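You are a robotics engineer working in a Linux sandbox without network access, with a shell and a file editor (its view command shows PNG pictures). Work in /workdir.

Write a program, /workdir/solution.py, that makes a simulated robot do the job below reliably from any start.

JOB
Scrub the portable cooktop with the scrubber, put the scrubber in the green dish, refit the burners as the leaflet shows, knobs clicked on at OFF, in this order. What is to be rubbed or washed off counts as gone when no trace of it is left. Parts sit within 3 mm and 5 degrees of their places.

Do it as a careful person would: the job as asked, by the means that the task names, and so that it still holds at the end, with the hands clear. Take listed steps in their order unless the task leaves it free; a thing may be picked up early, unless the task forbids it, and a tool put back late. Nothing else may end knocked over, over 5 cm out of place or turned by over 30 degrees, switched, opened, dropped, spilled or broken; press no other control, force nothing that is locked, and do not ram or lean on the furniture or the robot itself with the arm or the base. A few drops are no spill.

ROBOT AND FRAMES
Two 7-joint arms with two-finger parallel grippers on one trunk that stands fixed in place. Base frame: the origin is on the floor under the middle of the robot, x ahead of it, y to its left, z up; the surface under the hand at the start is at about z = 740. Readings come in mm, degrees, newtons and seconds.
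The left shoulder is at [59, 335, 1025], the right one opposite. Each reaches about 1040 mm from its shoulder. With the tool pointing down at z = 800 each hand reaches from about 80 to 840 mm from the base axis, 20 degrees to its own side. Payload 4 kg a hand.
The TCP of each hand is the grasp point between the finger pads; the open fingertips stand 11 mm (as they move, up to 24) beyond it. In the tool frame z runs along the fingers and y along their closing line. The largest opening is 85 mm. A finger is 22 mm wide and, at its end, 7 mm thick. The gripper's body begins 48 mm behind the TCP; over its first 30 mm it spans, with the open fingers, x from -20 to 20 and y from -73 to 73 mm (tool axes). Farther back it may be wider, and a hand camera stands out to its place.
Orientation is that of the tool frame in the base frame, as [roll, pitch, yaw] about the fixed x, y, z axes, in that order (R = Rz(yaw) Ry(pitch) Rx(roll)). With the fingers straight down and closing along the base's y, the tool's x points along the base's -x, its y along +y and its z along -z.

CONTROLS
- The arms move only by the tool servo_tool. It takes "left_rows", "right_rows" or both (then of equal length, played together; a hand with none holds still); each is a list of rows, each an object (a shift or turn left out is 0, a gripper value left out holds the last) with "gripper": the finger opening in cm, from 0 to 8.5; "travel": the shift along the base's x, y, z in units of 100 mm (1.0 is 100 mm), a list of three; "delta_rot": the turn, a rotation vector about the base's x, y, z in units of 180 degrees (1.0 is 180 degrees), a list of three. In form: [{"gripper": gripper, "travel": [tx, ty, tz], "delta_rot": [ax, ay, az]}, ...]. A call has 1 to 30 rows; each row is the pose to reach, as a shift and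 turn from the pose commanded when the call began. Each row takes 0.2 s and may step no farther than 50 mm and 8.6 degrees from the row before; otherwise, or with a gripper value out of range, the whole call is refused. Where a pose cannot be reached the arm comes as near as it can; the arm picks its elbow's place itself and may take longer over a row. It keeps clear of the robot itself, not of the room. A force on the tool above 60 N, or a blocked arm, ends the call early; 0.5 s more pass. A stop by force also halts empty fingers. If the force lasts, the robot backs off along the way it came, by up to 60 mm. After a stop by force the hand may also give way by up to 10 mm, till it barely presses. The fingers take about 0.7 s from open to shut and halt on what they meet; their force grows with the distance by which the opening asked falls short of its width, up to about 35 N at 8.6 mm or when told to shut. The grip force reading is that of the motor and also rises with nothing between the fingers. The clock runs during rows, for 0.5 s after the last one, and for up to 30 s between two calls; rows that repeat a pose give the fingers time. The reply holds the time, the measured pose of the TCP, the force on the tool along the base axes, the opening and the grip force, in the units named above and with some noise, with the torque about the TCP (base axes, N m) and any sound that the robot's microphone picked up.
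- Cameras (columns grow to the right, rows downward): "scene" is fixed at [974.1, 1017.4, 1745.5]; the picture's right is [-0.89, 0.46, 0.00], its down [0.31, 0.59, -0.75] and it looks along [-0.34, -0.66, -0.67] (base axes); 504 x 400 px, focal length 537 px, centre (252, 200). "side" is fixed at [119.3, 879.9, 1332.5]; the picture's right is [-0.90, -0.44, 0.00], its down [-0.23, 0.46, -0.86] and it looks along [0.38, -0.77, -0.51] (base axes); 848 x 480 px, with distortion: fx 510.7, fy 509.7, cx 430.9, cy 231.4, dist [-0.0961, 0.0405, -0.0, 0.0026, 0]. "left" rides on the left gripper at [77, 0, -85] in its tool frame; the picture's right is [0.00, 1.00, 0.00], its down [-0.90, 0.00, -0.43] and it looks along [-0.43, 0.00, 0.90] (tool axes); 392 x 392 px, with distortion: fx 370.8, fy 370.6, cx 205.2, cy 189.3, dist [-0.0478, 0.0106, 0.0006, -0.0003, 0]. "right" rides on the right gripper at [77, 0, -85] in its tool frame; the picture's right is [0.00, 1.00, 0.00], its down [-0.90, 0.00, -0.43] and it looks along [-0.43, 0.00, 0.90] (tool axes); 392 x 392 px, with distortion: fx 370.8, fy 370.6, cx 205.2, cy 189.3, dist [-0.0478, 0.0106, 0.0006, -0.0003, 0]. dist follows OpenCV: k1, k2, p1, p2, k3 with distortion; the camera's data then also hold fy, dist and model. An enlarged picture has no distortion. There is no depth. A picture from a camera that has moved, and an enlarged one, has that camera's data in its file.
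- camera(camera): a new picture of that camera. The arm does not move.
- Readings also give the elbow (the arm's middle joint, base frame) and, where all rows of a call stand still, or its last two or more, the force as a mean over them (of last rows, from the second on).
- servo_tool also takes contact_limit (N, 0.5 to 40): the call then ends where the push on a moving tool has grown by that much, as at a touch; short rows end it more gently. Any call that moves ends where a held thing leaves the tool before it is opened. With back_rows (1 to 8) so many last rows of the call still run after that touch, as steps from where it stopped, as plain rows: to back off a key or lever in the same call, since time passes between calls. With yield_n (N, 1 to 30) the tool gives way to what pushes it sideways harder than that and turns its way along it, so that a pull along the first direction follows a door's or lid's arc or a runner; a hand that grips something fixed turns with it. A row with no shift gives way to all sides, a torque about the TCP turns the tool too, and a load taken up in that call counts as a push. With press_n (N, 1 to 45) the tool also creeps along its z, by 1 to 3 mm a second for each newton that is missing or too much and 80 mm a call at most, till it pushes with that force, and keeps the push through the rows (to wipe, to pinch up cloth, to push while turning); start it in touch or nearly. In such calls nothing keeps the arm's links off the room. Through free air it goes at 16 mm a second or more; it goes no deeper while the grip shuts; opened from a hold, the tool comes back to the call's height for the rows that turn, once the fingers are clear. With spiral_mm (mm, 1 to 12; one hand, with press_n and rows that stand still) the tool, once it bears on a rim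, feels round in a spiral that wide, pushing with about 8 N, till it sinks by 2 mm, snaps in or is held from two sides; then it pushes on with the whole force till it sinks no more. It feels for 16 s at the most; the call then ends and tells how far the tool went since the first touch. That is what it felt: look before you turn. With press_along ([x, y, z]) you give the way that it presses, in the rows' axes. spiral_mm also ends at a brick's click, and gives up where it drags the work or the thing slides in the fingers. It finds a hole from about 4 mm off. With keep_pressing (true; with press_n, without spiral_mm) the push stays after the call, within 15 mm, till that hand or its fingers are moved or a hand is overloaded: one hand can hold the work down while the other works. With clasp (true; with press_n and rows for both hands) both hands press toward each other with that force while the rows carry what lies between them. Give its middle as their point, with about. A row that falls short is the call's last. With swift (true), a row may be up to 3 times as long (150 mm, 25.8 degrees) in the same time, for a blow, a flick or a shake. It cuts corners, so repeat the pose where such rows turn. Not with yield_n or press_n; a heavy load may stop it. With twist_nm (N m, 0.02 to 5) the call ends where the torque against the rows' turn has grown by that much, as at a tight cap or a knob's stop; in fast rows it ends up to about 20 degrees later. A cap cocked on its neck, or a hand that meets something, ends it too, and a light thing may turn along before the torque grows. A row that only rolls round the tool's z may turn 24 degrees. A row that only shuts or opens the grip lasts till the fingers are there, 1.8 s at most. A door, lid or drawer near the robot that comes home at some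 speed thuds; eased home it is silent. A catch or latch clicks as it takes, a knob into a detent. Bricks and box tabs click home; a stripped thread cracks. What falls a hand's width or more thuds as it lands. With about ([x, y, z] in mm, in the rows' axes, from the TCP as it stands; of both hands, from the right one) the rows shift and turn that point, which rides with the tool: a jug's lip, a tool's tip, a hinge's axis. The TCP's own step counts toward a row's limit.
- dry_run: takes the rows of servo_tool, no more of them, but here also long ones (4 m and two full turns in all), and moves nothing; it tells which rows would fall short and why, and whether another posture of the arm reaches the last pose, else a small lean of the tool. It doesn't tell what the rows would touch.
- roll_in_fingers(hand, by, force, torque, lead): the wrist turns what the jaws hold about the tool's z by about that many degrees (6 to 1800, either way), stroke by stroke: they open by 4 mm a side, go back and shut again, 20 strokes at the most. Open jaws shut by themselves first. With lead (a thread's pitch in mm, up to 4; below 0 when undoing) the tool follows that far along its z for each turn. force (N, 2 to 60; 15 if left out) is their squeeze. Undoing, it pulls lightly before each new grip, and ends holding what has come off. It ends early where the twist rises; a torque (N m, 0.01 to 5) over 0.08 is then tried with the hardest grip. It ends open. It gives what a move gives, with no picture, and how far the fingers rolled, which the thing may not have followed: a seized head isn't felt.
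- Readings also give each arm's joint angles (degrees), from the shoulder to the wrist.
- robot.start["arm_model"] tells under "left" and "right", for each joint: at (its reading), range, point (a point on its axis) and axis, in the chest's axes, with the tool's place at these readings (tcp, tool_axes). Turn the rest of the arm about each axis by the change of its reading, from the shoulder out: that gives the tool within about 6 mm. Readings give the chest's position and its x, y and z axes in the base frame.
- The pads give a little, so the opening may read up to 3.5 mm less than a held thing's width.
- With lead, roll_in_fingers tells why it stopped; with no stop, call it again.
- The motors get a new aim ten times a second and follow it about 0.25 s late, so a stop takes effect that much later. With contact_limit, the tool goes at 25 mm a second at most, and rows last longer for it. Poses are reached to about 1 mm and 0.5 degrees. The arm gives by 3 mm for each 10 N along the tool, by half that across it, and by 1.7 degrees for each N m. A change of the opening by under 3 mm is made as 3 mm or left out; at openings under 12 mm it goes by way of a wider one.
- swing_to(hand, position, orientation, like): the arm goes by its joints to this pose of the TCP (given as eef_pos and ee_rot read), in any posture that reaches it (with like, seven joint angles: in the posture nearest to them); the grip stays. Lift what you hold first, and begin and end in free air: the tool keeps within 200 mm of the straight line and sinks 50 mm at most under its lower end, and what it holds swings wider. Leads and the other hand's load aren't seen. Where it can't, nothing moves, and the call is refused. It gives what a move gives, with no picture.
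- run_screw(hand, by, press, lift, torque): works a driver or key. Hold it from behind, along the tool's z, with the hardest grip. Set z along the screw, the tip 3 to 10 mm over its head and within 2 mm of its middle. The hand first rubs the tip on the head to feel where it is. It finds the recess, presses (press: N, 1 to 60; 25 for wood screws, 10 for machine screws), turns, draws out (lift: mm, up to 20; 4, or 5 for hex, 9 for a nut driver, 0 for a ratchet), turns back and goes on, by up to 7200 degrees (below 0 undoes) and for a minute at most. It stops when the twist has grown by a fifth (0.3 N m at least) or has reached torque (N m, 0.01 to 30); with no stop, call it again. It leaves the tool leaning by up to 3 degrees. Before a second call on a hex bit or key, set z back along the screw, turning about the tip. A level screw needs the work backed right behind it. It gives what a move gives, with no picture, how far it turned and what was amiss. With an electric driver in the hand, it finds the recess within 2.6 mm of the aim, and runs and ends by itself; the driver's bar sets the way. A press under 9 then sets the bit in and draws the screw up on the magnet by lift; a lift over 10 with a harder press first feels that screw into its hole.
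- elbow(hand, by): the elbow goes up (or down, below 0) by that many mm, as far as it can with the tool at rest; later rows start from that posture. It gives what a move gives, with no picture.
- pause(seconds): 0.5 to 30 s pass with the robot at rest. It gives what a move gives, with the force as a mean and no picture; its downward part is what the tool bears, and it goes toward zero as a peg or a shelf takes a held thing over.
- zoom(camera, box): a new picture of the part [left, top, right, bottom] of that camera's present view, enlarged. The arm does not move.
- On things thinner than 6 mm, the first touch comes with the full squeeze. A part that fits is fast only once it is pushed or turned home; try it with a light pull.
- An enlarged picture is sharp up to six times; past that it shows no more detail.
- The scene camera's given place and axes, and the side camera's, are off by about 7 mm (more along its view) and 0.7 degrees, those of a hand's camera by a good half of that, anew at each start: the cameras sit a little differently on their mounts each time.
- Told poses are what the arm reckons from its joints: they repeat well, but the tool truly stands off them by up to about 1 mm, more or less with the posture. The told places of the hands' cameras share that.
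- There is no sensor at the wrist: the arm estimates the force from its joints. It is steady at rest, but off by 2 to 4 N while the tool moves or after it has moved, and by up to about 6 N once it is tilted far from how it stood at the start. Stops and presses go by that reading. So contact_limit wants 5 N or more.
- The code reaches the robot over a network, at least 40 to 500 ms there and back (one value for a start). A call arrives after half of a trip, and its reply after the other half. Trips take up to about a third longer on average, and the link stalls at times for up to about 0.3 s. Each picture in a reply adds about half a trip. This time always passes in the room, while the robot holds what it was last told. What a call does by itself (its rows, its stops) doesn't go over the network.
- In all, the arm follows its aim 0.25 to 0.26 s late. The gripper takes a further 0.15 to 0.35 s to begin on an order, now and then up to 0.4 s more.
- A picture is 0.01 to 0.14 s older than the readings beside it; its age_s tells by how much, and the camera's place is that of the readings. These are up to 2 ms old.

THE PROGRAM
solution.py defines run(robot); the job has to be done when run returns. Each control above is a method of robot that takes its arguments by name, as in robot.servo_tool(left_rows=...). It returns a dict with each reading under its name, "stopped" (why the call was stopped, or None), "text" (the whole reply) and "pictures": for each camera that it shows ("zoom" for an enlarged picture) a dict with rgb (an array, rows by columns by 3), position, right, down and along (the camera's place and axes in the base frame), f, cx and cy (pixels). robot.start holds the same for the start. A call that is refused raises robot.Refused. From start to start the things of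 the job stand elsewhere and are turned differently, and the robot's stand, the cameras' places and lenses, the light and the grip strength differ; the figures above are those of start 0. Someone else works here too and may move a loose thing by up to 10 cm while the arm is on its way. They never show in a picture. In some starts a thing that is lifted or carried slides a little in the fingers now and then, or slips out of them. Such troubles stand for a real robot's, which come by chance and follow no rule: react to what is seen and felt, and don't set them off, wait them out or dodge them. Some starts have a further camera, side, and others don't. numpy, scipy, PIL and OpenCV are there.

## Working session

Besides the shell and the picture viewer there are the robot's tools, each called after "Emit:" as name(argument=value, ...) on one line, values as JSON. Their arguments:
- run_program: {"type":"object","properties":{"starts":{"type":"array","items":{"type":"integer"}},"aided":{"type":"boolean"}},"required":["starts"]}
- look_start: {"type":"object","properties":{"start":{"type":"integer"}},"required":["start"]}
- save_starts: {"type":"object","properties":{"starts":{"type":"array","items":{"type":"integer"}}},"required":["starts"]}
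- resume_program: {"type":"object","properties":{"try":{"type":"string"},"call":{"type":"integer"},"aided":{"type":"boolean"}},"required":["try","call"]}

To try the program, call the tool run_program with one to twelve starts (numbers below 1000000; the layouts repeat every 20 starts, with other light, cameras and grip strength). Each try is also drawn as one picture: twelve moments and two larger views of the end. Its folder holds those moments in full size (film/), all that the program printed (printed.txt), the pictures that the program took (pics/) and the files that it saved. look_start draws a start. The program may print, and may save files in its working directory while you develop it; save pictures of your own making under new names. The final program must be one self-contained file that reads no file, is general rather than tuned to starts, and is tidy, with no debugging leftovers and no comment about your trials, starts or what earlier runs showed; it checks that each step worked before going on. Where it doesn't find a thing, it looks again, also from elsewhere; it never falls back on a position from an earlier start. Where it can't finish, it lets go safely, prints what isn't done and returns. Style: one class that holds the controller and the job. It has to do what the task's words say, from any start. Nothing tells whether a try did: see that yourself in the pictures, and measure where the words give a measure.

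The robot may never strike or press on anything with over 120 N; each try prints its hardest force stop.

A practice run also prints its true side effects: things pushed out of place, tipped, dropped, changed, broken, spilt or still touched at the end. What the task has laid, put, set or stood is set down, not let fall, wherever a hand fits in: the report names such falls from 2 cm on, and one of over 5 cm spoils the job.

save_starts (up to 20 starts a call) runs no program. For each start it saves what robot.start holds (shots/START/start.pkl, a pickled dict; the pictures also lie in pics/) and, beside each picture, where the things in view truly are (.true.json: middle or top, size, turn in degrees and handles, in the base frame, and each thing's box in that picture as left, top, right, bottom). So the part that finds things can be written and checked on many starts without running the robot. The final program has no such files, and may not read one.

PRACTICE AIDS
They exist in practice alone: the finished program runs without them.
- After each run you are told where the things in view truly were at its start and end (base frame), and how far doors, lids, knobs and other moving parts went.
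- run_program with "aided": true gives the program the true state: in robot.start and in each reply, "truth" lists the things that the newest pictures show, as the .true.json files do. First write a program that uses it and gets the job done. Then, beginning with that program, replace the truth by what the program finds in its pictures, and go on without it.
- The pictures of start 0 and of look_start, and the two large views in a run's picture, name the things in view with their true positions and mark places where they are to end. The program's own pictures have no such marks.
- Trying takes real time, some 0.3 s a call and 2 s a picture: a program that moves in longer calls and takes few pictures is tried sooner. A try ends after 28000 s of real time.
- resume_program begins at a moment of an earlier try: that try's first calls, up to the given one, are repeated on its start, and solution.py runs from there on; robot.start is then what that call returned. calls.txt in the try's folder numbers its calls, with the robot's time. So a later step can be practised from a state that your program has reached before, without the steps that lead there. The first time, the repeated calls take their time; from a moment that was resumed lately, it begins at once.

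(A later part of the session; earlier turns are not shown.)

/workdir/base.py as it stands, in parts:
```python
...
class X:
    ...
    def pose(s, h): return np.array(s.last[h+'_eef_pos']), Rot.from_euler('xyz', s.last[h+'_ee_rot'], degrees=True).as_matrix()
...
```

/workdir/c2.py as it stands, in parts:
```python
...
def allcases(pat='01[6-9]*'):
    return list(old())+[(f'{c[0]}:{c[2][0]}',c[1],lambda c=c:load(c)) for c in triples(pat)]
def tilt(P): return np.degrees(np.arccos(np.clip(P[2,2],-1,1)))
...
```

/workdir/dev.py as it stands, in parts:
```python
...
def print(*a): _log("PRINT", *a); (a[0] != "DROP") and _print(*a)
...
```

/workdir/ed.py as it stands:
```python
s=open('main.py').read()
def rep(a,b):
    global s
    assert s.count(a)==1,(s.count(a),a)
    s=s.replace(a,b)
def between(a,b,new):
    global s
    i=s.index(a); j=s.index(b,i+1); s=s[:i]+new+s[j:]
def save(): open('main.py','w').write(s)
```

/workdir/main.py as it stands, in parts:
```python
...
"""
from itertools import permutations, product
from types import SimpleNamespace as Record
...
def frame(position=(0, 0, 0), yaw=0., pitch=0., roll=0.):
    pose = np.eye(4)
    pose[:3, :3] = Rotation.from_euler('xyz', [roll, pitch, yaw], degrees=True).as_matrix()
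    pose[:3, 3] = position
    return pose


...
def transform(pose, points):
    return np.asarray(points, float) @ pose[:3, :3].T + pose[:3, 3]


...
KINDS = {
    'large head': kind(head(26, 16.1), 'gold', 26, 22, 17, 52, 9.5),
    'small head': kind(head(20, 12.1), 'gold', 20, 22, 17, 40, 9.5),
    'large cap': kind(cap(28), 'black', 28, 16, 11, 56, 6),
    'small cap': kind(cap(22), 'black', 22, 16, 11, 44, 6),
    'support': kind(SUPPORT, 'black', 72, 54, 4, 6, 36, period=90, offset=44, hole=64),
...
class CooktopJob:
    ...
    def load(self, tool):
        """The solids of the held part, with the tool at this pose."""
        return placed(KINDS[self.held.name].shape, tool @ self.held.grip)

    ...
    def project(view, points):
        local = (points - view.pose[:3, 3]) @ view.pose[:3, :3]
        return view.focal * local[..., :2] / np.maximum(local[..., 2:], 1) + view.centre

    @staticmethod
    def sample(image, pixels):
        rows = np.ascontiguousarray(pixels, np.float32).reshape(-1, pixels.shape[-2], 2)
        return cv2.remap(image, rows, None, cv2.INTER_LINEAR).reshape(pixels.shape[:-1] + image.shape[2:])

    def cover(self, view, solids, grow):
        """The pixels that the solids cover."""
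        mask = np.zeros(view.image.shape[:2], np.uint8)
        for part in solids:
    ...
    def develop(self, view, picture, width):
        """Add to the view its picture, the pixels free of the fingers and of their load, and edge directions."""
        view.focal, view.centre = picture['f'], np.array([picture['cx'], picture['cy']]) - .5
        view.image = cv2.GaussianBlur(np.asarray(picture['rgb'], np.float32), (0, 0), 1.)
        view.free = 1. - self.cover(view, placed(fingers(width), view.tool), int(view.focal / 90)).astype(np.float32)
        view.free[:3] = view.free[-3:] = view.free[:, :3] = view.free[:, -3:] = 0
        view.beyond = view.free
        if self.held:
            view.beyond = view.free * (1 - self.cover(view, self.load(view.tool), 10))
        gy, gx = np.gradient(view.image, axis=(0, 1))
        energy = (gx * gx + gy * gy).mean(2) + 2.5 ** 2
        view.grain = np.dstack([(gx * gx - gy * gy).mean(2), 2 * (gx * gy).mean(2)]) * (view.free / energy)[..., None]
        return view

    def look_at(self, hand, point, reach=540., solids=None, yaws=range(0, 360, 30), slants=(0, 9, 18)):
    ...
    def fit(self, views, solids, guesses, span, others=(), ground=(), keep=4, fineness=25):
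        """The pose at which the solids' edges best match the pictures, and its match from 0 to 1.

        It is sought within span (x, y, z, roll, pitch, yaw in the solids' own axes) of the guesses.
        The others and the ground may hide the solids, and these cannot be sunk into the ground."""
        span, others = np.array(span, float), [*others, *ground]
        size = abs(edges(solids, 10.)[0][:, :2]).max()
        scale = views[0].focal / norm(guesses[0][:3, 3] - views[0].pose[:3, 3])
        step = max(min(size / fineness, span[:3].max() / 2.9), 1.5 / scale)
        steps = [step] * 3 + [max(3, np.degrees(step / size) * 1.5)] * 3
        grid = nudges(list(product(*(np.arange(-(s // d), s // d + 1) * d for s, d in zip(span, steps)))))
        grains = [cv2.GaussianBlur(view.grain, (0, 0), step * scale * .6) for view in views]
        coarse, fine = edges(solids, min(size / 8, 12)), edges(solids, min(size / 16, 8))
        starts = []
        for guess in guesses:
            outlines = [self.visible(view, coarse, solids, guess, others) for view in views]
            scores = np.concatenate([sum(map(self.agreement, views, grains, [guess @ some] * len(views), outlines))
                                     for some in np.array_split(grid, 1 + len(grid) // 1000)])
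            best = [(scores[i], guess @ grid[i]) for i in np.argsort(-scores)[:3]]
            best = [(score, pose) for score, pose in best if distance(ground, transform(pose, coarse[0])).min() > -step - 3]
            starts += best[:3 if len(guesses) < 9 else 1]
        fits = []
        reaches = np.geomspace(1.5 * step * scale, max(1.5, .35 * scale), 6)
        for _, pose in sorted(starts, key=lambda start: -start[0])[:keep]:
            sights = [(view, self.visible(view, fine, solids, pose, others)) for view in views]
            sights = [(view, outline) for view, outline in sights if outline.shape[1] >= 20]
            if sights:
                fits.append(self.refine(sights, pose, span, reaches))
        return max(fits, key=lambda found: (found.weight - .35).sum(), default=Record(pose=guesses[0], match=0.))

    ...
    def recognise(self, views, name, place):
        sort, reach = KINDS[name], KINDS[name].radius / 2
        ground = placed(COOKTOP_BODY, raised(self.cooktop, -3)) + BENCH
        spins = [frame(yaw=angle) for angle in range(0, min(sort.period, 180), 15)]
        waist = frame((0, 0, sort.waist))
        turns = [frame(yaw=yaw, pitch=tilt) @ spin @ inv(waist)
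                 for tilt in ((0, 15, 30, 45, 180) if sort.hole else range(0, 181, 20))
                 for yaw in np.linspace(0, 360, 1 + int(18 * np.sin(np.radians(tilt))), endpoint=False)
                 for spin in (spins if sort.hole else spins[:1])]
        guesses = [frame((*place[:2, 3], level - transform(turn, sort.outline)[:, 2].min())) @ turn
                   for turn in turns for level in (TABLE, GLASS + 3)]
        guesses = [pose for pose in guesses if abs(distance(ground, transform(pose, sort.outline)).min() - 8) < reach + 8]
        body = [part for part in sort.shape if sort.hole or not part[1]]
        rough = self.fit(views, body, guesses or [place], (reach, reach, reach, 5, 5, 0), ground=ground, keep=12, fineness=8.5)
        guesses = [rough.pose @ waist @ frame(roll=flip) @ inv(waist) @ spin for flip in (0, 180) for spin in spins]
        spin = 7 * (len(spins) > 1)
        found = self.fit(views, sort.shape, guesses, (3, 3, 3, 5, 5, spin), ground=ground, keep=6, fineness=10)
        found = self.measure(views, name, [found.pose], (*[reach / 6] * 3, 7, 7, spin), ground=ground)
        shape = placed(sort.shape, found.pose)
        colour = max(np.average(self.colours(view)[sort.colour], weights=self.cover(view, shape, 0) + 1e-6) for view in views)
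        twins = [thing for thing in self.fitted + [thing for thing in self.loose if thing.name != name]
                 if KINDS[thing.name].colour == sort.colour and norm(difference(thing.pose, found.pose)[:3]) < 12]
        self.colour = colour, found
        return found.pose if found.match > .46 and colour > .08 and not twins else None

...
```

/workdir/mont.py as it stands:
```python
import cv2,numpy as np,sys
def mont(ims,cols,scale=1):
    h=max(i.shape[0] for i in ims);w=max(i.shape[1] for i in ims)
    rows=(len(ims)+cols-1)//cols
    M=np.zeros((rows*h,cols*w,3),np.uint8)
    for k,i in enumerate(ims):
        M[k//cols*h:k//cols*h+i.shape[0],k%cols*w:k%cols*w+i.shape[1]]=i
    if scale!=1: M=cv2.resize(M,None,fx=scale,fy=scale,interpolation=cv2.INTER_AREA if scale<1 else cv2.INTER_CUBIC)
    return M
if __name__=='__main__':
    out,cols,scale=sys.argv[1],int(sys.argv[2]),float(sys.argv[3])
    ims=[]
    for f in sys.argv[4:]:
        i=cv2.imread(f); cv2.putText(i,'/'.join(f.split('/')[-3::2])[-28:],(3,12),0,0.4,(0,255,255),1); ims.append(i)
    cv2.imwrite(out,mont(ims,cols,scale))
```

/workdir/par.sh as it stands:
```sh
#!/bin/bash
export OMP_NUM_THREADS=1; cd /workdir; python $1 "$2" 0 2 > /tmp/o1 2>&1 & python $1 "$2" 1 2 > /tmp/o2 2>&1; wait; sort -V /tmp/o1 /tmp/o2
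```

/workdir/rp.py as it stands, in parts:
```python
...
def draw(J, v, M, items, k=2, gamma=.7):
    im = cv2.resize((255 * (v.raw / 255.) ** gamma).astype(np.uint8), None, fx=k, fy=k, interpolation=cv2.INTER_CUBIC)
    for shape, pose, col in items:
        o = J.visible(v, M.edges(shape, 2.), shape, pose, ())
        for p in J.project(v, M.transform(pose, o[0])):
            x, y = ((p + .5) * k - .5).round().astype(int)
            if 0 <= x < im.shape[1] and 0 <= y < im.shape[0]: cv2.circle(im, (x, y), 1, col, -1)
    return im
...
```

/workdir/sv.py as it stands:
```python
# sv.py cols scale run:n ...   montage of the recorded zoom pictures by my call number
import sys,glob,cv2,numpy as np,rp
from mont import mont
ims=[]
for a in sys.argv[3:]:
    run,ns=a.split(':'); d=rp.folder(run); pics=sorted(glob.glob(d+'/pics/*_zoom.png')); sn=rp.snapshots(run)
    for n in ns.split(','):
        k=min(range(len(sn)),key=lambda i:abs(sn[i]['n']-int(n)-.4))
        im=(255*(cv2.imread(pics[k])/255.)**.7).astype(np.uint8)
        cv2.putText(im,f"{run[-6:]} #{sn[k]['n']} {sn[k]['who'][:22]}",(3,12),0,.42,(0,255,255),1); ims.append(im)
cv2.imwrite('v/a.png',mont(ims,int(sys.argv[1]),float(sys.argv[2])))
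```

```bash
cd /workdir && grep -n -E "zoom look<look_at<(<listcomp>|examine)|EXAMINE" runs/017_start23/log.txt | head -8; cat c2.py; cat rp.py
```

```text
134:#116 zoom look<look_at<examine [138, 63, 272, 197]
136:#119 zoom look<look_at<examine [137, 62, 272, 197]
138:#122 zoom look<look_at<examine [135, 62, 271, 197]
139:    EXAMINE small head [ 584. -100.  753.] False [585.9 -98.7 764.7] tilt 40 match 0.26 col 0.63 TRUE [([587.0, -99.0, 760.0], 90)]
141:#125 zoom look<look_at<examine [133, 57, 277, 200]
144:#129 zoom look<look_at<examine [138, 62, 272, 195]
146:#132 zoom look<look_at<examine [138, 63, 272, 197]
147:    EXAMINE small head [348. -88. 814.] False [345.8 -85.4 815.2] tilt 14 match 0.28 col 0.01 TRUE [([587.0, -99.0, 760.0], 90)]
"""replay recognise on recorded examine triples"""
import main as M, rp, cv2, numpy as np, sys, re, time, glob, pickle
from main import *
def triples(pat):
    out=[]
    for d in sorted(glob.glob('runs/'+pat)):
        n=0
        for l in open(d+'/log.txt'):
            m=re.match(r'#(\d+) zoom',l)
            if m: ns=(out and [] or []) ; hist.append(int(m[1]))
            m=re.match(r'    EXAMINE (.*?) \[(.*?)\] .* TRUE (.*)',l)
            if m: out.append((d[5:],m[1],hist[-3:],[float(x) for x in m[2].split()],eval(m[3])))
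    return out
hist=[]
def load(c):
    run,name,ns,place,tr=c
    vs=list(rp.views(run,M,lambda s:s['n'] in ns))
    mid,t=min(tr,key=lambda t:norm(np.subtract(t[0],place)[:2])) if tr else ([0,0,0],0)
    return vs[-1][1],[v for _,_,v in vs],name,frame(place),np.array(mid),t
def old():
    from b1 import case
    from b5 import lostat
    from drops import drops
    for i,d in enumerate(drops()):
        def f(i=i):
            name,mid,t,J,vs=case(i); J.last=frame(lostat(i))
            sus=sorted(J.suspects(vs[0],name),key=lambda s:-s.score)
            return J,vs[1:],name,[s for s in sus if norm(s.place[:2,3]-mid[:2])<KINDS[name].radius*.55][0].place,mid,t[0]
        yield f'old{i}',d[1],f
def allcases(pat='01[6-9]*'):
    return list(old())+[(f'{c[0]}:{c[2][0]}',c[1],lambda c=c:load(c)) for c in triples(pat)]
def tilt(P): return np.degrees(np.arccos(np.clip(P[2,2],-1,1)))
if __name__=='__main__':
    want,k,m=sys.argv[1],int(sys.argv[2]),int(sys.argv[3])
    for tag,name,f in [c for c in allcases() if re.search(want,c[1]+' '+c[0])][k::m]:
        J,vs,name,place,mid,t=f(); t0=time.time()
        pose=J.recognise(vs,name,place); col,g=J.colour
        err=norm(transform(g.pose,(0,0,KINDS[name].height/2))-mid); good=err<3 and abs(t-tilt(g.pose))<6
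        print(tag,name,'off',round(norm(place[:2,3]-mid[:2])),'tilt',t,round(tilt(g.pose)),'err',round(err,1),'match',round(g.match,2),'n',len(getattr(g,'weight',[])),'col',round(col,2),pose is not None,round(time.time()-t0),'s',['missed','WRONG'][pose is not None] if not good else ['REJECTED',''][pose is not None],flush=True)
"""offline access to recorded runs"""
import pickle, glob, copy, sys, os, importlib.util, io, contextlib
import numpy as np, cv2
from types import SimpleNamespace as Record
def folder(run): return sorted(glob.glob(f'runs/{run}*'))[0]
def snapshots(run):
    d = folder(run)
    if os.path.exists(d + '/snap.pkl'): return pickle.load(open(d + '/snap.pkl', 'rb'))
    st, calls = pickle.load(open(d + '/rec.pkl', 'rb'))
    pics = iter(sorted(glob.glob(d + '/pics/*_zoom.png')))
    spec = importlib.util.spec_from_file_location('sol', d + '/solution.py'); m = importlib.util.module_from_spec(spec); spec.loader.exec_module(m)
    class R:
        class Refused(Exception): pass
        start = st; n = 0
        def __getattr__(s, name):
            def call(**kw):
                nm, k, r = calls[R.n]; R.n += 1
                assert nm == name
                if isinstance(r, str): raise R.Refused(r)
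                if name == 'zoom': r = copy.deepcopy(r); r['pictures']['zoom']['rgb'] = cv2.imread(next(pics))[..., ::-1]
                return r
            return call
    snaps = []
    f = m.CooktopJob.develop
    def develop(self, view, picture, width):
        snaps.append(dict(n=R.n, who=sys._getframe(2).f_code.co_name + '<' + sys._getframe(3).f_code.co_name, view=copy.deepcopy(vars(view)), width=width, picture={k: v for k, v in picture.items() if k != 'rgb'},
                          state=copy.deepcopy({k: v for k, v in vars(self).items() if k not in ('robot', 'reading')})))
        return f(self, view, picture, width)
    m.CooktopJob.develop = develop
    try:
        with contextlib.redirect_stdout(io.StringIO()): m.CooktopJob(R()).run()
    except Exception as e: print('replay ended', repr(e)[:80])
    pickle.dump(snaps, open(d + '/snap.pkl', 'wb'))
    return snaps
def views(run, M, want=None):
    """yield (snap, job, view)"""
    d = folder(run); pics = sorted(glob.glob(d + '/pics/*_zoom.png'))
    st = pickle.load(open(d + '/rec.pkl', 'rb'))[0]
    for s, p in zip(snapshots(run), pics):
        if want and not want(s): continue
        J = M.CooktopJob(Record(start=st)); vars(J).update(copy.deepcopy(s['state']))
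        s['file'] = p
        v = J.develop(Record(**s['view']), dict(s['picture'], rgb=cv2.imread(p)[..., ::-1]), s['width'])
        v.raw = cv2.imread(p)
        yield s, J, v
def one(run, M, n): return next(views(run, M, lambda s: s['n'] == n))
def draw(J, v, M, items, k=2, gamma=.7):
    im = cv2.resize((255 * (v.raw / 255.) ** gamma).astype(np.uint8), None, fx=k, fy=k, interpolation=cv2.INTER_CUBIC)
    for shape, pose, col in items:
        o = J.visible(v, M.edges(shape, 2.), shape, pose, ())
        for p in J.project(v, M.transform(pose, o[0])):
            x, y = ((p + .5) * k - .5).round().astype(int)
            if 0 <= x < im.shape[1] and 0 <= y < im.shape[0]: cv2.circle(im, (x, y), 1, col, -1)
    return im
if __name__ == '__main__':
    for r in sys.argv[1:]: print(r, len(snapshots(r)))
```

```bash
cd /workdir && python sv.py 4 1.0 017_start23:113,116,119,122 && sed -n 120,134p runs/017_start23/log.txt | cut -c1-200
```

```text
#102 177.5 play<move<_dropping r 20 [403.3, -132.9, 924.7] [175.5, 51.2, -95.6] F [1.6, -1.2, -0.3] w 39.9 q [-4, 28, 4, 123, -64, 61, -34] 
#103 181.3 play<move<_dropping r 16 [403.5, -133.5, 900.4] [87.4, 0.1, -180.0] F [0.7, -0.8, -0.1] w 39.9 q [-16, 65, 2, 118, -72, 93, -85] 
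#104 182.7 play<jaws<_dropping r 1 [403.5, -133.6, 900.1] [87.4, 0.1, -180.0] F [0.8, -0.7, -0.2] w 85.1 q [-16, 65, 2, 118, -72, 93, -85] 
#105 184.1 play<move<rise r 4 [403.1, -132.7, 960.0] [87.5, 0.1, -180.0] F [1.3, -0.5, -0.7] w 85.1 q [-16, 55, 2, 122, -72, 95, -91] 
#106 188.8 play<move<_dropping r 20 [403.0, -132.0, 957.8] [-164.6, 38.5, -66.3] F [1.2, -0.4, 0.5] w 85.1 q [0, 18, 1, 119, -52, 56, -34] 
#107 192.6 play<move<_dropping r 16 [403.2, -132.3, 955.1] [180.0, -0.1, 15.1] F [0.9, -0.3, -0.6] w 85.1 q [24, 17, -6, 103, 2, 58, -17] 
#108 194.2 play<jaws<_dropping r 1 [403.1, -132.2, 955.2] [180.0, -0.1, 15.1] F [0.8, -0.4, -0.6] w 0.0 q [24, 17, -6, 103, 2, 58, -17] 
PRINT DROP small head True [ 403. -133.]
PRINT fit the small head on the small burner: the small head slipped out of the fingers
#109 195.3 play<jaws<recover r 1 [403.1, -132.2, 955.2] [180.0, -0.1, 15.1] F [0.9, -0.4, -0.7] w 16.0 q [24, 17, -6, 103, 2, 58, -17] 
#110 196.1 play<move<rise r 1 [403.0, -132.2, 955.2] [180.0, -0.1, 15.1] F [0.8, -0.4, -0.7] w 16.0 q [24, 17, -6, 103, 2, 58, -17] 
#111 198.4 play<travel<look_at r 6 [479.8, -177.4, 1170.9] [-179.7, 0.4, -30.2] F [0.9, -0.8, -0.7] w 85.1 q [21, 19, 3, 60, -1, 100, -48] 
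#113 zoom look<look_at<look_over [0, 0, 392, 392]
#114 203.2 play<travel<look_at r 13 [567.0, -129.7, 931.6] [179.9, 8.4, -120.1] F [0.9, -0.9, -0.1] w 85.1 q [29, 33, 18, 83, -19, 59, -125] 
#116 zoom look<look_at<examine [138, 63, 272, 197]
```

View /workdir/v/a.png

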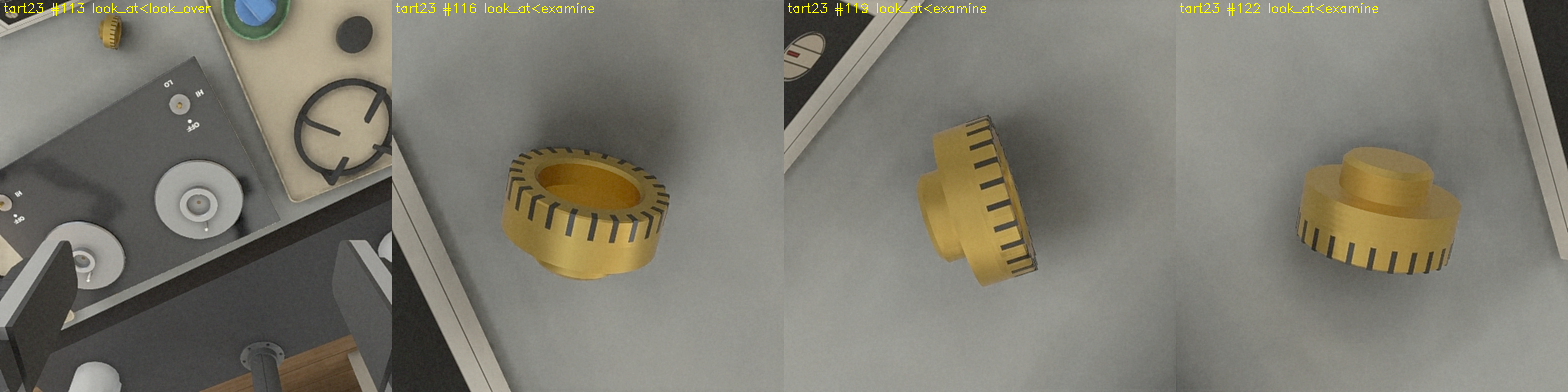

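```bash
cd /workdir && cat > c3.py <<'E'
import c2, main as M, rp, cv2, sys
from main import *
from mont import mont
cs=[c for c in c2.allcases('017*') if c[0]==sys.argv[1]]
J,vs,name,place,mid,t=cs[0][2]()
sort=KINDS[name]
f=J.fit
log=[]
def fit(*a,**k):
    r=f(*a,**k); log.append(r); print(len(a[2]),np.round(transform(r.pose,(0,0,sort.height/2)),1),round(c2.tilt(r.pose)),round(r.match,2),len(getattr(r,'weight',[]))); return r
J.fit=fit
rf=J.refine
def refine(*a):
    r=rf(*a); print('     ',np.round(transform(a[1],(0,0,sort.height/2)),1),round(c2.tilt(a[1])),round(np.degrees(np.arctan2(a[1][1,2],a[1][0,2]))),'->',np.round(transform(r.pose,(0,0,sort.height/2)),1),round(c2.tilt(r.pose)),round(np.degrees(np.arctan2(r.pose[1,2],r.pose[0,2]))),round(r.match,2),len(r.weight)); return r
J.refine=refine
J.recognise(vs,name,place)
print('true',mid,t)
gs=[frame(mid,y)@frame(pitch=t)@frame((0,0,-sort.height/2)) for y in range(0,360,10)]
r=J.fit(vs,sort.shape,gs,(2,2,2,4,4,0))
cv2.imwrite('v/a.png',mont([rp.draw(J,v,M,[(sort.shape,log[0].pose,(0,0,255)),(sort.shape,r.pose,(0,255,0))],k=1) for v in vs],3,1.))
E
python c3.py 017_start23:116
```

```text
      [ 583.1 -103.   767.8] 160 -154 -> [ 583.8 -102.5  765.5] 159 -144 0.26 1191
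      [587.1 -99.8 767.8] 160 51 -> [587.1 -99.3 765. ] 158 45 0.25 1199
      [ 584.1 -100.   767.1] 160 154 -> [ 585.1 -100.4  766.4] 166 161 0.26 1196
      [586.3 -99.6 767.1] 160 103 -> [587.  -99.6 765.8] 162 80 0.24 1207
      [ 586.1 -100.   767.8] 160 0 -> [586.3 -99.4 766.2] 158 13 0.24 1155
      [ 583.4 -102.8  765.7] 160 -103 -> [ 583.4 -102.3  764.9] 161 -114 0.23 1185
      [ 586.3 -100.   762.2] 180 0 -> [586.4 -99.7 761.9] 179 -176 0.25 1189
      [ 585.3 -101.6  767.8] 160 -51 -> [ 584.6 -101.1  766.3] 163 -69 0.24 1149
      [585.  -97.6 757.8] 20 -51 -> [585.8 -97.6 757.5] 18 -63 0.24 1025
      [589.1 -97.1 762.1] 140 30 -> [588.5 -97.6 762.1] 143 31 0.22 1125
      [588.8 -96.3 758.9] 140 60 -> [588.5 -96.6 760. ] 141 57 0.23 1159
      [ 586.6 -100.1  763.6] 40 -120 -> [586.8 -99.4 762.8] 42 -119 0.25 1004
108 [586.8 -99.4 762.8] 42 0.25 1004
      [585.7 -99.6 763.4] 37 -127 -> [585.8 -99.1 763.8] 39 -126 0.25 989
      [585.6 -99.7 761.9] 37 -127 -> [585.5 -99.6 761.9] 38 -127 0.25 990
      [586.1 -99.  764.1] 37 -127 -> [586.  -98.8 764.7] 39 -127 0.25 989
      [ 586.6 -105.9  771. ] 143 53 -> [ 587.  -105.6  770.1] 140 51 0.2 1157
      [ 586.9 -105.3  771.6] 138 54 -> [ 587.6 -104.6  770.5] 135 52 0.2 1131
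      [ 583.  -103.8  771.1] 143 53 -> [ 583.2 -103.8  770.8] 144 52 0.22 1156
2 [586.  -98.8 764.7] 39 0.25 989
      [586.  -98.9 763.9] 39 -127 -> [585.9 -98.8 764.2] 40 -127 0.26 1007
      [586.  -98.8 764.7] 39 -127 -> [585.9 -98.7 764.7] 40 -127 0.26 1007
      [585.8 -99.2 764.4] 39 -127 -> [585.8 -98.9 764.2] 39 -127 0.26 1006
1 [585.9 -98.7 764.7] 40 0.26 1007
true [587. -99. 760.] 90
      [586.6 -99.6 760.7] 90 -133 -> [586.6 -99.1 760.3] 90 -132 0.62 990
      [587.  -98.9 759.4] 93 -137 -> [586.7 -99.1 760.2] 90 -132 0.6 899
      [586.8 -99.6 760.8] 93 -123 -> [586.5 -99.1 760.8] 92 -127 0.36 983
      [586.4 -99.2 760.8] 93 -147 -> [586.6 -99.4 761.1] 93 -144 0.27 1025
36 [586.6 -99.1 760.3] 90 0.62 990
```

View /workdir/v/a.png

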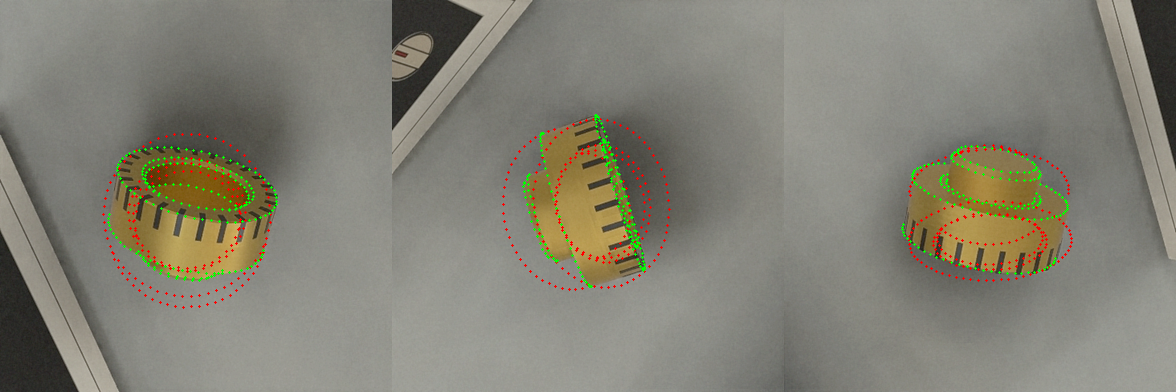

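```bash
cd /workdir && cp main.py main_v4.py && python - <<'E'
from ed import *
import ed
ed.rep("""        gy, gx = np.gradient(view.image, axis=(0, 1))
        energy = (gx * gx + gy * gy).mean(2) + 2.5 ** 2
        view.grain = np.dstack([(gx * gx - gy * gy).mean(2), 2 * (gx * gy).mean(2)]) * (view.free / energy)[..., None]
        return view
""","""        return view

    @staticmethod
    def grain(view, blur):
        \"\"\"The directions of the picture's edges, as cosine and sine of twice their angle.\"\"\"
        gy, gx = np.gradient(view.image, axis=(0, 1))
        weight = view.free / ((gx * gx + gy * gy).mean(2) + 2.5 ** 2)
        grain = np.dstack([(gx * gx - gy * gy).mean(2) * weight, 2 * (gx * gy).mean(2) * weight])
        return cv2.GaussianBlur(grain, (0, 0), blur)
""")
ed.rep("""\"\"\"Add to the view its picture, the pixels free of the fingers and of their load, and edge directions.\"\"\"""","""\"\"\"Add to the view its picture, and the pixels free of the fingers and of their load.\"\"\"""")
ed.rep("grains = [cv2.GaussianBlur(view.grain, (0, 0), step * scale * .6) for view in views]","grains = [self.grain(view, step * scale * .6) for view in views]")
ed.rep("else range(0, 181, 20))","else np.linspace(0, 180, 9))")
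ed.rep("""        rough = self.fit(views, body, guesses or [place], (reach, reach, reach, 5, 5, 0), ground=ground, keep=12, fineness=8.5)
""","""        plain = [copy(view) for view in views]
        for view in plain:
            view.image = cv2.medianBlur(view.image.astype(np.uint8), 2 * int(view.focal / 200) + 1).astype(np.float32)
        rough = self.fit(plain, body, guesses or [place], (reach, reach, reach, 5, 5, 0), ground=ground, keep=12, fineness=8.5)
""")
ed.rep("from itertools import","from copy import copy\nfrom itertools import")
ed.save()
E
python c3.py 017_start23:116 | head -30
```

```text
      [ 586.6 -100.5  761.5] 90 -133 -> [586.6 -99.2 760.4] 89 -132 0.48 970
      [587.2 -99.6 766.5] 157 51 -> [587.3 -99.3 764.8] 157 46 0.2 1198
      [586.2 -99.3 765.6] 158 103 -> [587.1 -99.2 765. ] 160 80 0.2 1197
      [ 586.3 -100.   766.5] 158 0 -> [586.6 -99.3 765.4] 157 20 0.19 1157
      [ 584.8 -102.1  765.6] 158 -154 -> [ 584.8 -102.1  764.6] 157 -151 0.22 1184
      [ 585.7 -100.8  764.7] 158 154 -> [ 585.9 -100.9  764.8] 161 163 0.21 1195
      [ 584.1 -100.1  765.6] 157 -51 -> [ 583.6 -100.3  765.1] 157 -72 0.2 1144
      [ 583.5 -102.3  766.5] 157 -103 -> [ 583.8 -101.7  765.6] 157 -110 0.2 1172
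      [584.9 -97.5 758. ] 23 -51 -> [585.8 -97.5 757.5] 20 -64 0.2 1001
      [ 586.3 -100.   762.2] 180 0 -> [586.4 -99.9 762.1] 178 -123 0.2 1189
      [ 586.3 -100.   757.6] 0 0 -> [586.3 -99.9 758.1] 3 -36 0.19 975
      [587.2 -96.2 756.8] 23 -103 -> [588.  -95.7 755.9] 26 -113 0.2 995
95 [586.6 -99.2 760.4] 89 0.48 970
      [586.6 -99.2 760.4] 89 -132 -> [586.6 -99.1 760.3] 90 -132 0.62 969
      [586.6 -99.2 759.4] 89 -132 -> [586.6 -99.1 760.3] 90 -132 0.61 961
      [586.6 -99.2 761.4] 89 -132 -> [586.6 -99.1 760.3] 90 -132 0.62 977
      [ 580.  -106.6  761.7] 95 48 -> [ 581.2 -105.2  760.6] 91 48 0.41 987
      [ 580.  -106.6  760.6] 95 48 -> [ 581.2 -105.2  760.6] 91 48 0.41 983
      [ 580.  -106.6  762.6] 91 48 -> [ 581.  -105.7  762.8] 88 48 0.31 1015
2 [586.6 -99.1 760.3] 90 0.62 977
      [586.6 -99.1 760.3] 90 -132 -> [586.6 -99.1 760.3] 90 -132 0.61 962
      [586.6 -99.1 759.7] 90 -132 -> [586.6 -99.1 760.3] 90 -132 0.61 958
      [586.6 -99.1 760.9] 90 -132 -> [586.6 -99.1 760.3] 90 -132 0.61 966
1 [586.6 -99.1 760.3] 90 0.61 966
true [587. -99. 760.] 90
      [586.6 -99.6 760.7] 90 -133 -> [586.6 -99.1 760.3] 90 -132 0.62 990
      [587.  -98.9 759.4] 93 -137 -> [586.7 -99.1 760.2] 90 -132 0.6 899
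      [586.8 -99.6 760.8] 93 -123 -> [586.5 -99.1 760.8] 92 -127 0.36 983
      [586.4 -99.2 760.8] 93 -147 -> [586.6 -99.4 761.1] 93 -144 0.27 1025
36 [586.6 -99.1 760.3] 90 0.62 990
```

```bash
cd /workdir && timeout 570 ./par.sh c2.py "old|016|017_start2[168]:([0-9]{2}|[0-3][0-9][0-9])$|017_start23:1[0-5].$"; echo; cat /tmp/o1 /tmp/o2 | wc -l
```

```text
84
```

```bash
cd /workdir && sort -V /tmp/o1 /tmp/o2 | awk '$0 !~ /missed/ || $0 ~ /off ([0-9]|[12][0-9]) /' | cut -c1-130; pgrep -fa c2.py
```

```text
016_start0:82 scrubber off 12 tilt 151 152 err 0.9 match 0.78 n 836 col 0.15 True 10 s 
016_start0:150 scrubber off 2 tilt 151 152 err 1.3 match 0.77 n 849 col 0.17 True 10 s 
016_start0:160 scrubber off 12 tilt 151 152 err 0.8 match 0.73 n 853 col 0.16 True 11 s 
016_start0:262 scrubber off 5 tilt 151 151 err 0.9 match 0.75 n 855 col 0.17 True 10 s 
016_start0:327 scrubber off 10 tilt 151 151 err 0.9 match 0.78 n 844 col 0.15 True 10 s 
016_start0:337 scrubber off 6 tilt 151 152 err 0.6 match 0.72 n 864 col 0.18 True 10 s 
016_start0:439 scrubber off 5 tilt 151 152 err 0.7 match 0.72 n 861 col 0.17 True 9 s 
016_start0:504 scrubber off 10 tilt 151 152 err 1.0 match 0.71 n 842 col 0.16 True 10 s 
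016_start0:514 scrubber off 6 tilt 151 152 err 0.8 match 0.73 n 864 col 0.18 True 11 s 
016_start21:87 scrubber off 1 tilt 0 0 err 0.5 match 0.65 n 1289 col 0.95 True 10 s 
016_start21:136 small head off 3 tilt 0 0 err 0.5 match 0.77 n 982 col 0.85 True 6 s 
016_start21:202 large cap off 0 tilt 180 180 err 1.2 match 0.64 n 922 col 0.97 True 4 s 
016_start21:237 large cap off 1 tilt 180 180 err 1.0 match 0.65 n 922 col 0.96 True 4 s 
016_start21:278 large cap off 1 tilt 180 180 err 1.3 match 0.63 n 922 col 0.98 True 4 s 
016_start21:319 large cap off 1 tilt 180 180 err 1.7 match 0.65 n 922 col 0.98 True 4 s 
016_start23:162 large cap off 1 tilt 162 162 err 0.6 match 0.64 n 721 col 0.99 True 6 s 
016_start23:242 support off 22 tilt 36 36 err 0.7 match 0.64 n 1498 col 0.77 True 42 s 
016_start23:252 support off 58 tilt 36 40 err 2.9 match 0.38 n 1385 col 0.82 False 41 s REJECTED
016_start23:305 support off 29 tilt 36 36 err 0.9 match 0.62 n 1495 col 0.8 True 39 s 
016_start23:315 support off 8 tilt 36 36 err 0.5 match 0.64 n 1501 col 0.72 True 41 s 
016_start23:395 support off 1 tilt 0 0 err 0.5 match 0.69 n 1523 col 0.43 True 24 s 
016_start25:120 small head off 1 tilt 0 0 err 0.3 match 0.81 n 979 col 0.87 True 6 s 
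016_start25:164 large head off 4 tilt 34 34 err 0.6 match 0.77 n 1024 col 0.92 True 6 s 
016_start25:249 support off 1 tilt 0 0 err 0.7 match 0.73 n 1524 col 0.39 True 27 s 
017_start21:134 large head off 1 tilt 0 0 err 1.5 match 0.77 n 1043 col 0.89 True 6 s 
017_start21:224 small cap off 3 tilt 0 0 err 0.2 match 0.79 n 450 col 0.99 True 3 s 
017_start23:116 small head off 3 tilt 90 90 err 0.5 match 0.61 n 966 col 0.82 True 5 s 
old0 small head off 1 tilt 0 0 err 0.6 match 0.8 n 649 col 0.85 True 4 s 
old1 large cap off 3 tilt 0 0 err 0.5 match 0.72 n 297 col 0.96 True 2 s 
old2 small cap off 0 tilt 158 159 err 0.7 match 0.56 n 371 col 1.0 True 3 s 
old3 knob off 4 tilt 131 131 err 0.8 match 0.66 n 620 col 1.7 True 6 s 
old4 knob off 0 tilt 0 0 err 0.3 match 0.7 n 888 col 1.68 True 6 s 
old5 scrubber off 9 tilt 113 114 err 0.9 match 0.67 n 796 col 0.72 True 7 s 
old6 support off 3 tilt 41 41 err 1.1 match 0.69 n 1004 col 0.6 True 24 s 
old7 support off 26 tilt 40 40 err 0.6 match 0.56 n 1028 col 0.84 True 24 s 
old8 large head off 6 tilt 0 0 err 0.9 match 0.81 n 688 col 0.92 True 4 s 
old9 large cap off 1 tilt 0 1 err 0.9 match 0.59 n 298 col 0.99 True 2 s 
old10 small cap off 2 tilt 0 0 err 1.5 match 0.73 n 303 col 0.79 True 2 s 
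old11 knob off 2 tilt 0 1 err 1.3 match 0.68 n 855 col 1.62 True 7 s 
old12 knob off 3 tilt 17 16 err 0.8 match 0.66 n 849 col 1.47 True 7 s 
old13 scrubber off 2 tilt 0 1 err 1.6 match 0.63 n 867 col 0.91 True 7 s 
old14 support off 9 tilt 6 7 err 0.4 match 0.62 n 1042 col 0.7 True 22 s 
old15 support off 10 tilt 10 10 err 0.6 match 0.59 n 1022 col 0.76 True 21 s 
old16 large head off 0 tilt 0 0 err 0.8 match 0.77 n 691 col 0.91 True 4 s 
old17 large cap off 5 tilt 0 1 err 0.5 match 0.68 n 299 col 0.99 True 2 s 
old18 small cap off 1 tilt 0 0 err 0.4 match 0.7 n 303 col 1.0 True 2 s 
old19 knob off 0 tilt 0 1 err 1.0 match 0.66 n 856 col 1.45 True 6 s 
old20 knob off 2 tilt 16 16 err 0.9 match 0.64 n 872 col 1.45 True 6 s 
old21 scrubber off 3 tilt 0 0 err 0.9 match 0.65 n 828 col 0.92 True 6 s 
old22 support off 5 tilt 33 33 err 0.7 match 0.61 n 1018 col 0.76 True 24 s 
old23 small head off 5 tilt 0 0 err 1.0 match 0.81 n 650 col 0.85 True 3 s 
old24 large head off 4 tilt 0 0 err 1.0 match 0.82 n 689 col 0.92 True 4 s 
old25 large cap off 9 tilt 66 66 err 0.5 match 0.66 n 375 col 0.98 True 2 s 
old26 small cap off 2 tilt 180 180 err 1.2 match 0.68 n 573 col 0.99 True 2 s 
old27 knob off 1 tilt 19 18 err 0.6 match 0.66 n 856 col 1.43 True 6 s 
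old28 knob off 8 tilt 180 180 err 0.9 match 0.73 n 445 col 1.48 True 6 s 
old29 scrubber off 3 tilt 0 1 err 1.5 match 0.6 n 864 col 0.92 True 6 s 
old30 support off 21 tilt 44 44 err 1.2 match 0.56 n 970 col 0.81 True 26 s 
old31 support off 13 tilt 20 20 err 0.9 match 0.52 n 1029 col 0.9 True 22 s 
old32 small head off 2 tilt 0 0 err 1.0 match 0.79 n 649 col 0.88 True 4 s 
old33 large head off 6 tilt 0 0 err 0.3 match 0.79 n 687 col 0.89 True 4 s 
old34 large cap off 3 tilt 0 0 err 0.8 match 0.74 n 298 col 0.99 True 2 s 
old35 small cap off 3 tilt 0 0 err 0.7 match 0.72 n 302 col 0.92 True 3 s 
old36 knob off 0 tilt 0 1 err 0.5 match 0.69 n 877 col 1.37 True 7 s 
old37 scrubber off 2 tilt 0 2 err 0.8 match 0.57 n 854 col 0.92 True 7 s 
old38 support off 6 tilt 3 3 err 0.9 match 0.57 n 1032 col 0.81 True 25 s 
old39 support off 26 tilt 35 35 err 0.5 match 0.63 n 1004 col 0.64 True 30 s 
```

```bash
cd /workdir && python -c "
import c2
print([c[0]+' '+c[1] for c in c2.allcases('017_start28*') if 'head' in c[1] and 'old' not in c[0]])"; sed -i 's/k=1) for v in vs\],3,1.)/k=2) for v in vs],3,.7)/' c3.py; python c3.py 017_start28:$(python -c "
import c2
print([c[0] for c in c2.allcases('017_start28*') if 'large head' in c[1] and 'old' not in c[0]][0].split(':')[1])") | tail -12
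```

```text
['017_start28:110 small head', '017_start28:170 large head']
      [507.4 350.  755.8] 180 20 -> [507.4 350.  754.8] 180 72 0.48 1342
2 [507.4 350.  754.8] 180 0.48 1342
      [507.4 350.  754.8] 180 65 -> [507.4 350.  754.9] 180 80 0.48 1341
      [507.4 350.  754.1] 180 65 -> [507.4 350.  754.9] 180 77 0.48 1341
      [507.4 350.  755.6] 180 65 -> [507.4 350.  754.9] 180 81 0.48 1341
1 [507.4 350.  754.9] 180 0.48 1341
true [507. 350. 755.] 180
      [507.7 350.  754.3] 180 180 -> [507.4 350.  754.9] 180 83 0.48 1342
      [507.7 349.9 755. ] 180 80 -> [507.4 350.  754.9] 180 91 0.48 1339
      [507.7 350.  754.3] 180 0 -> [507.4 350.  754.9] 180 78 0.48 1342
      [507.7 349.9 755. ] 180 170 -> [507.4 350.  754.9] 180 64 0.48 1338
36 [507.4 350.  754.9] 180 0.48 1342
```

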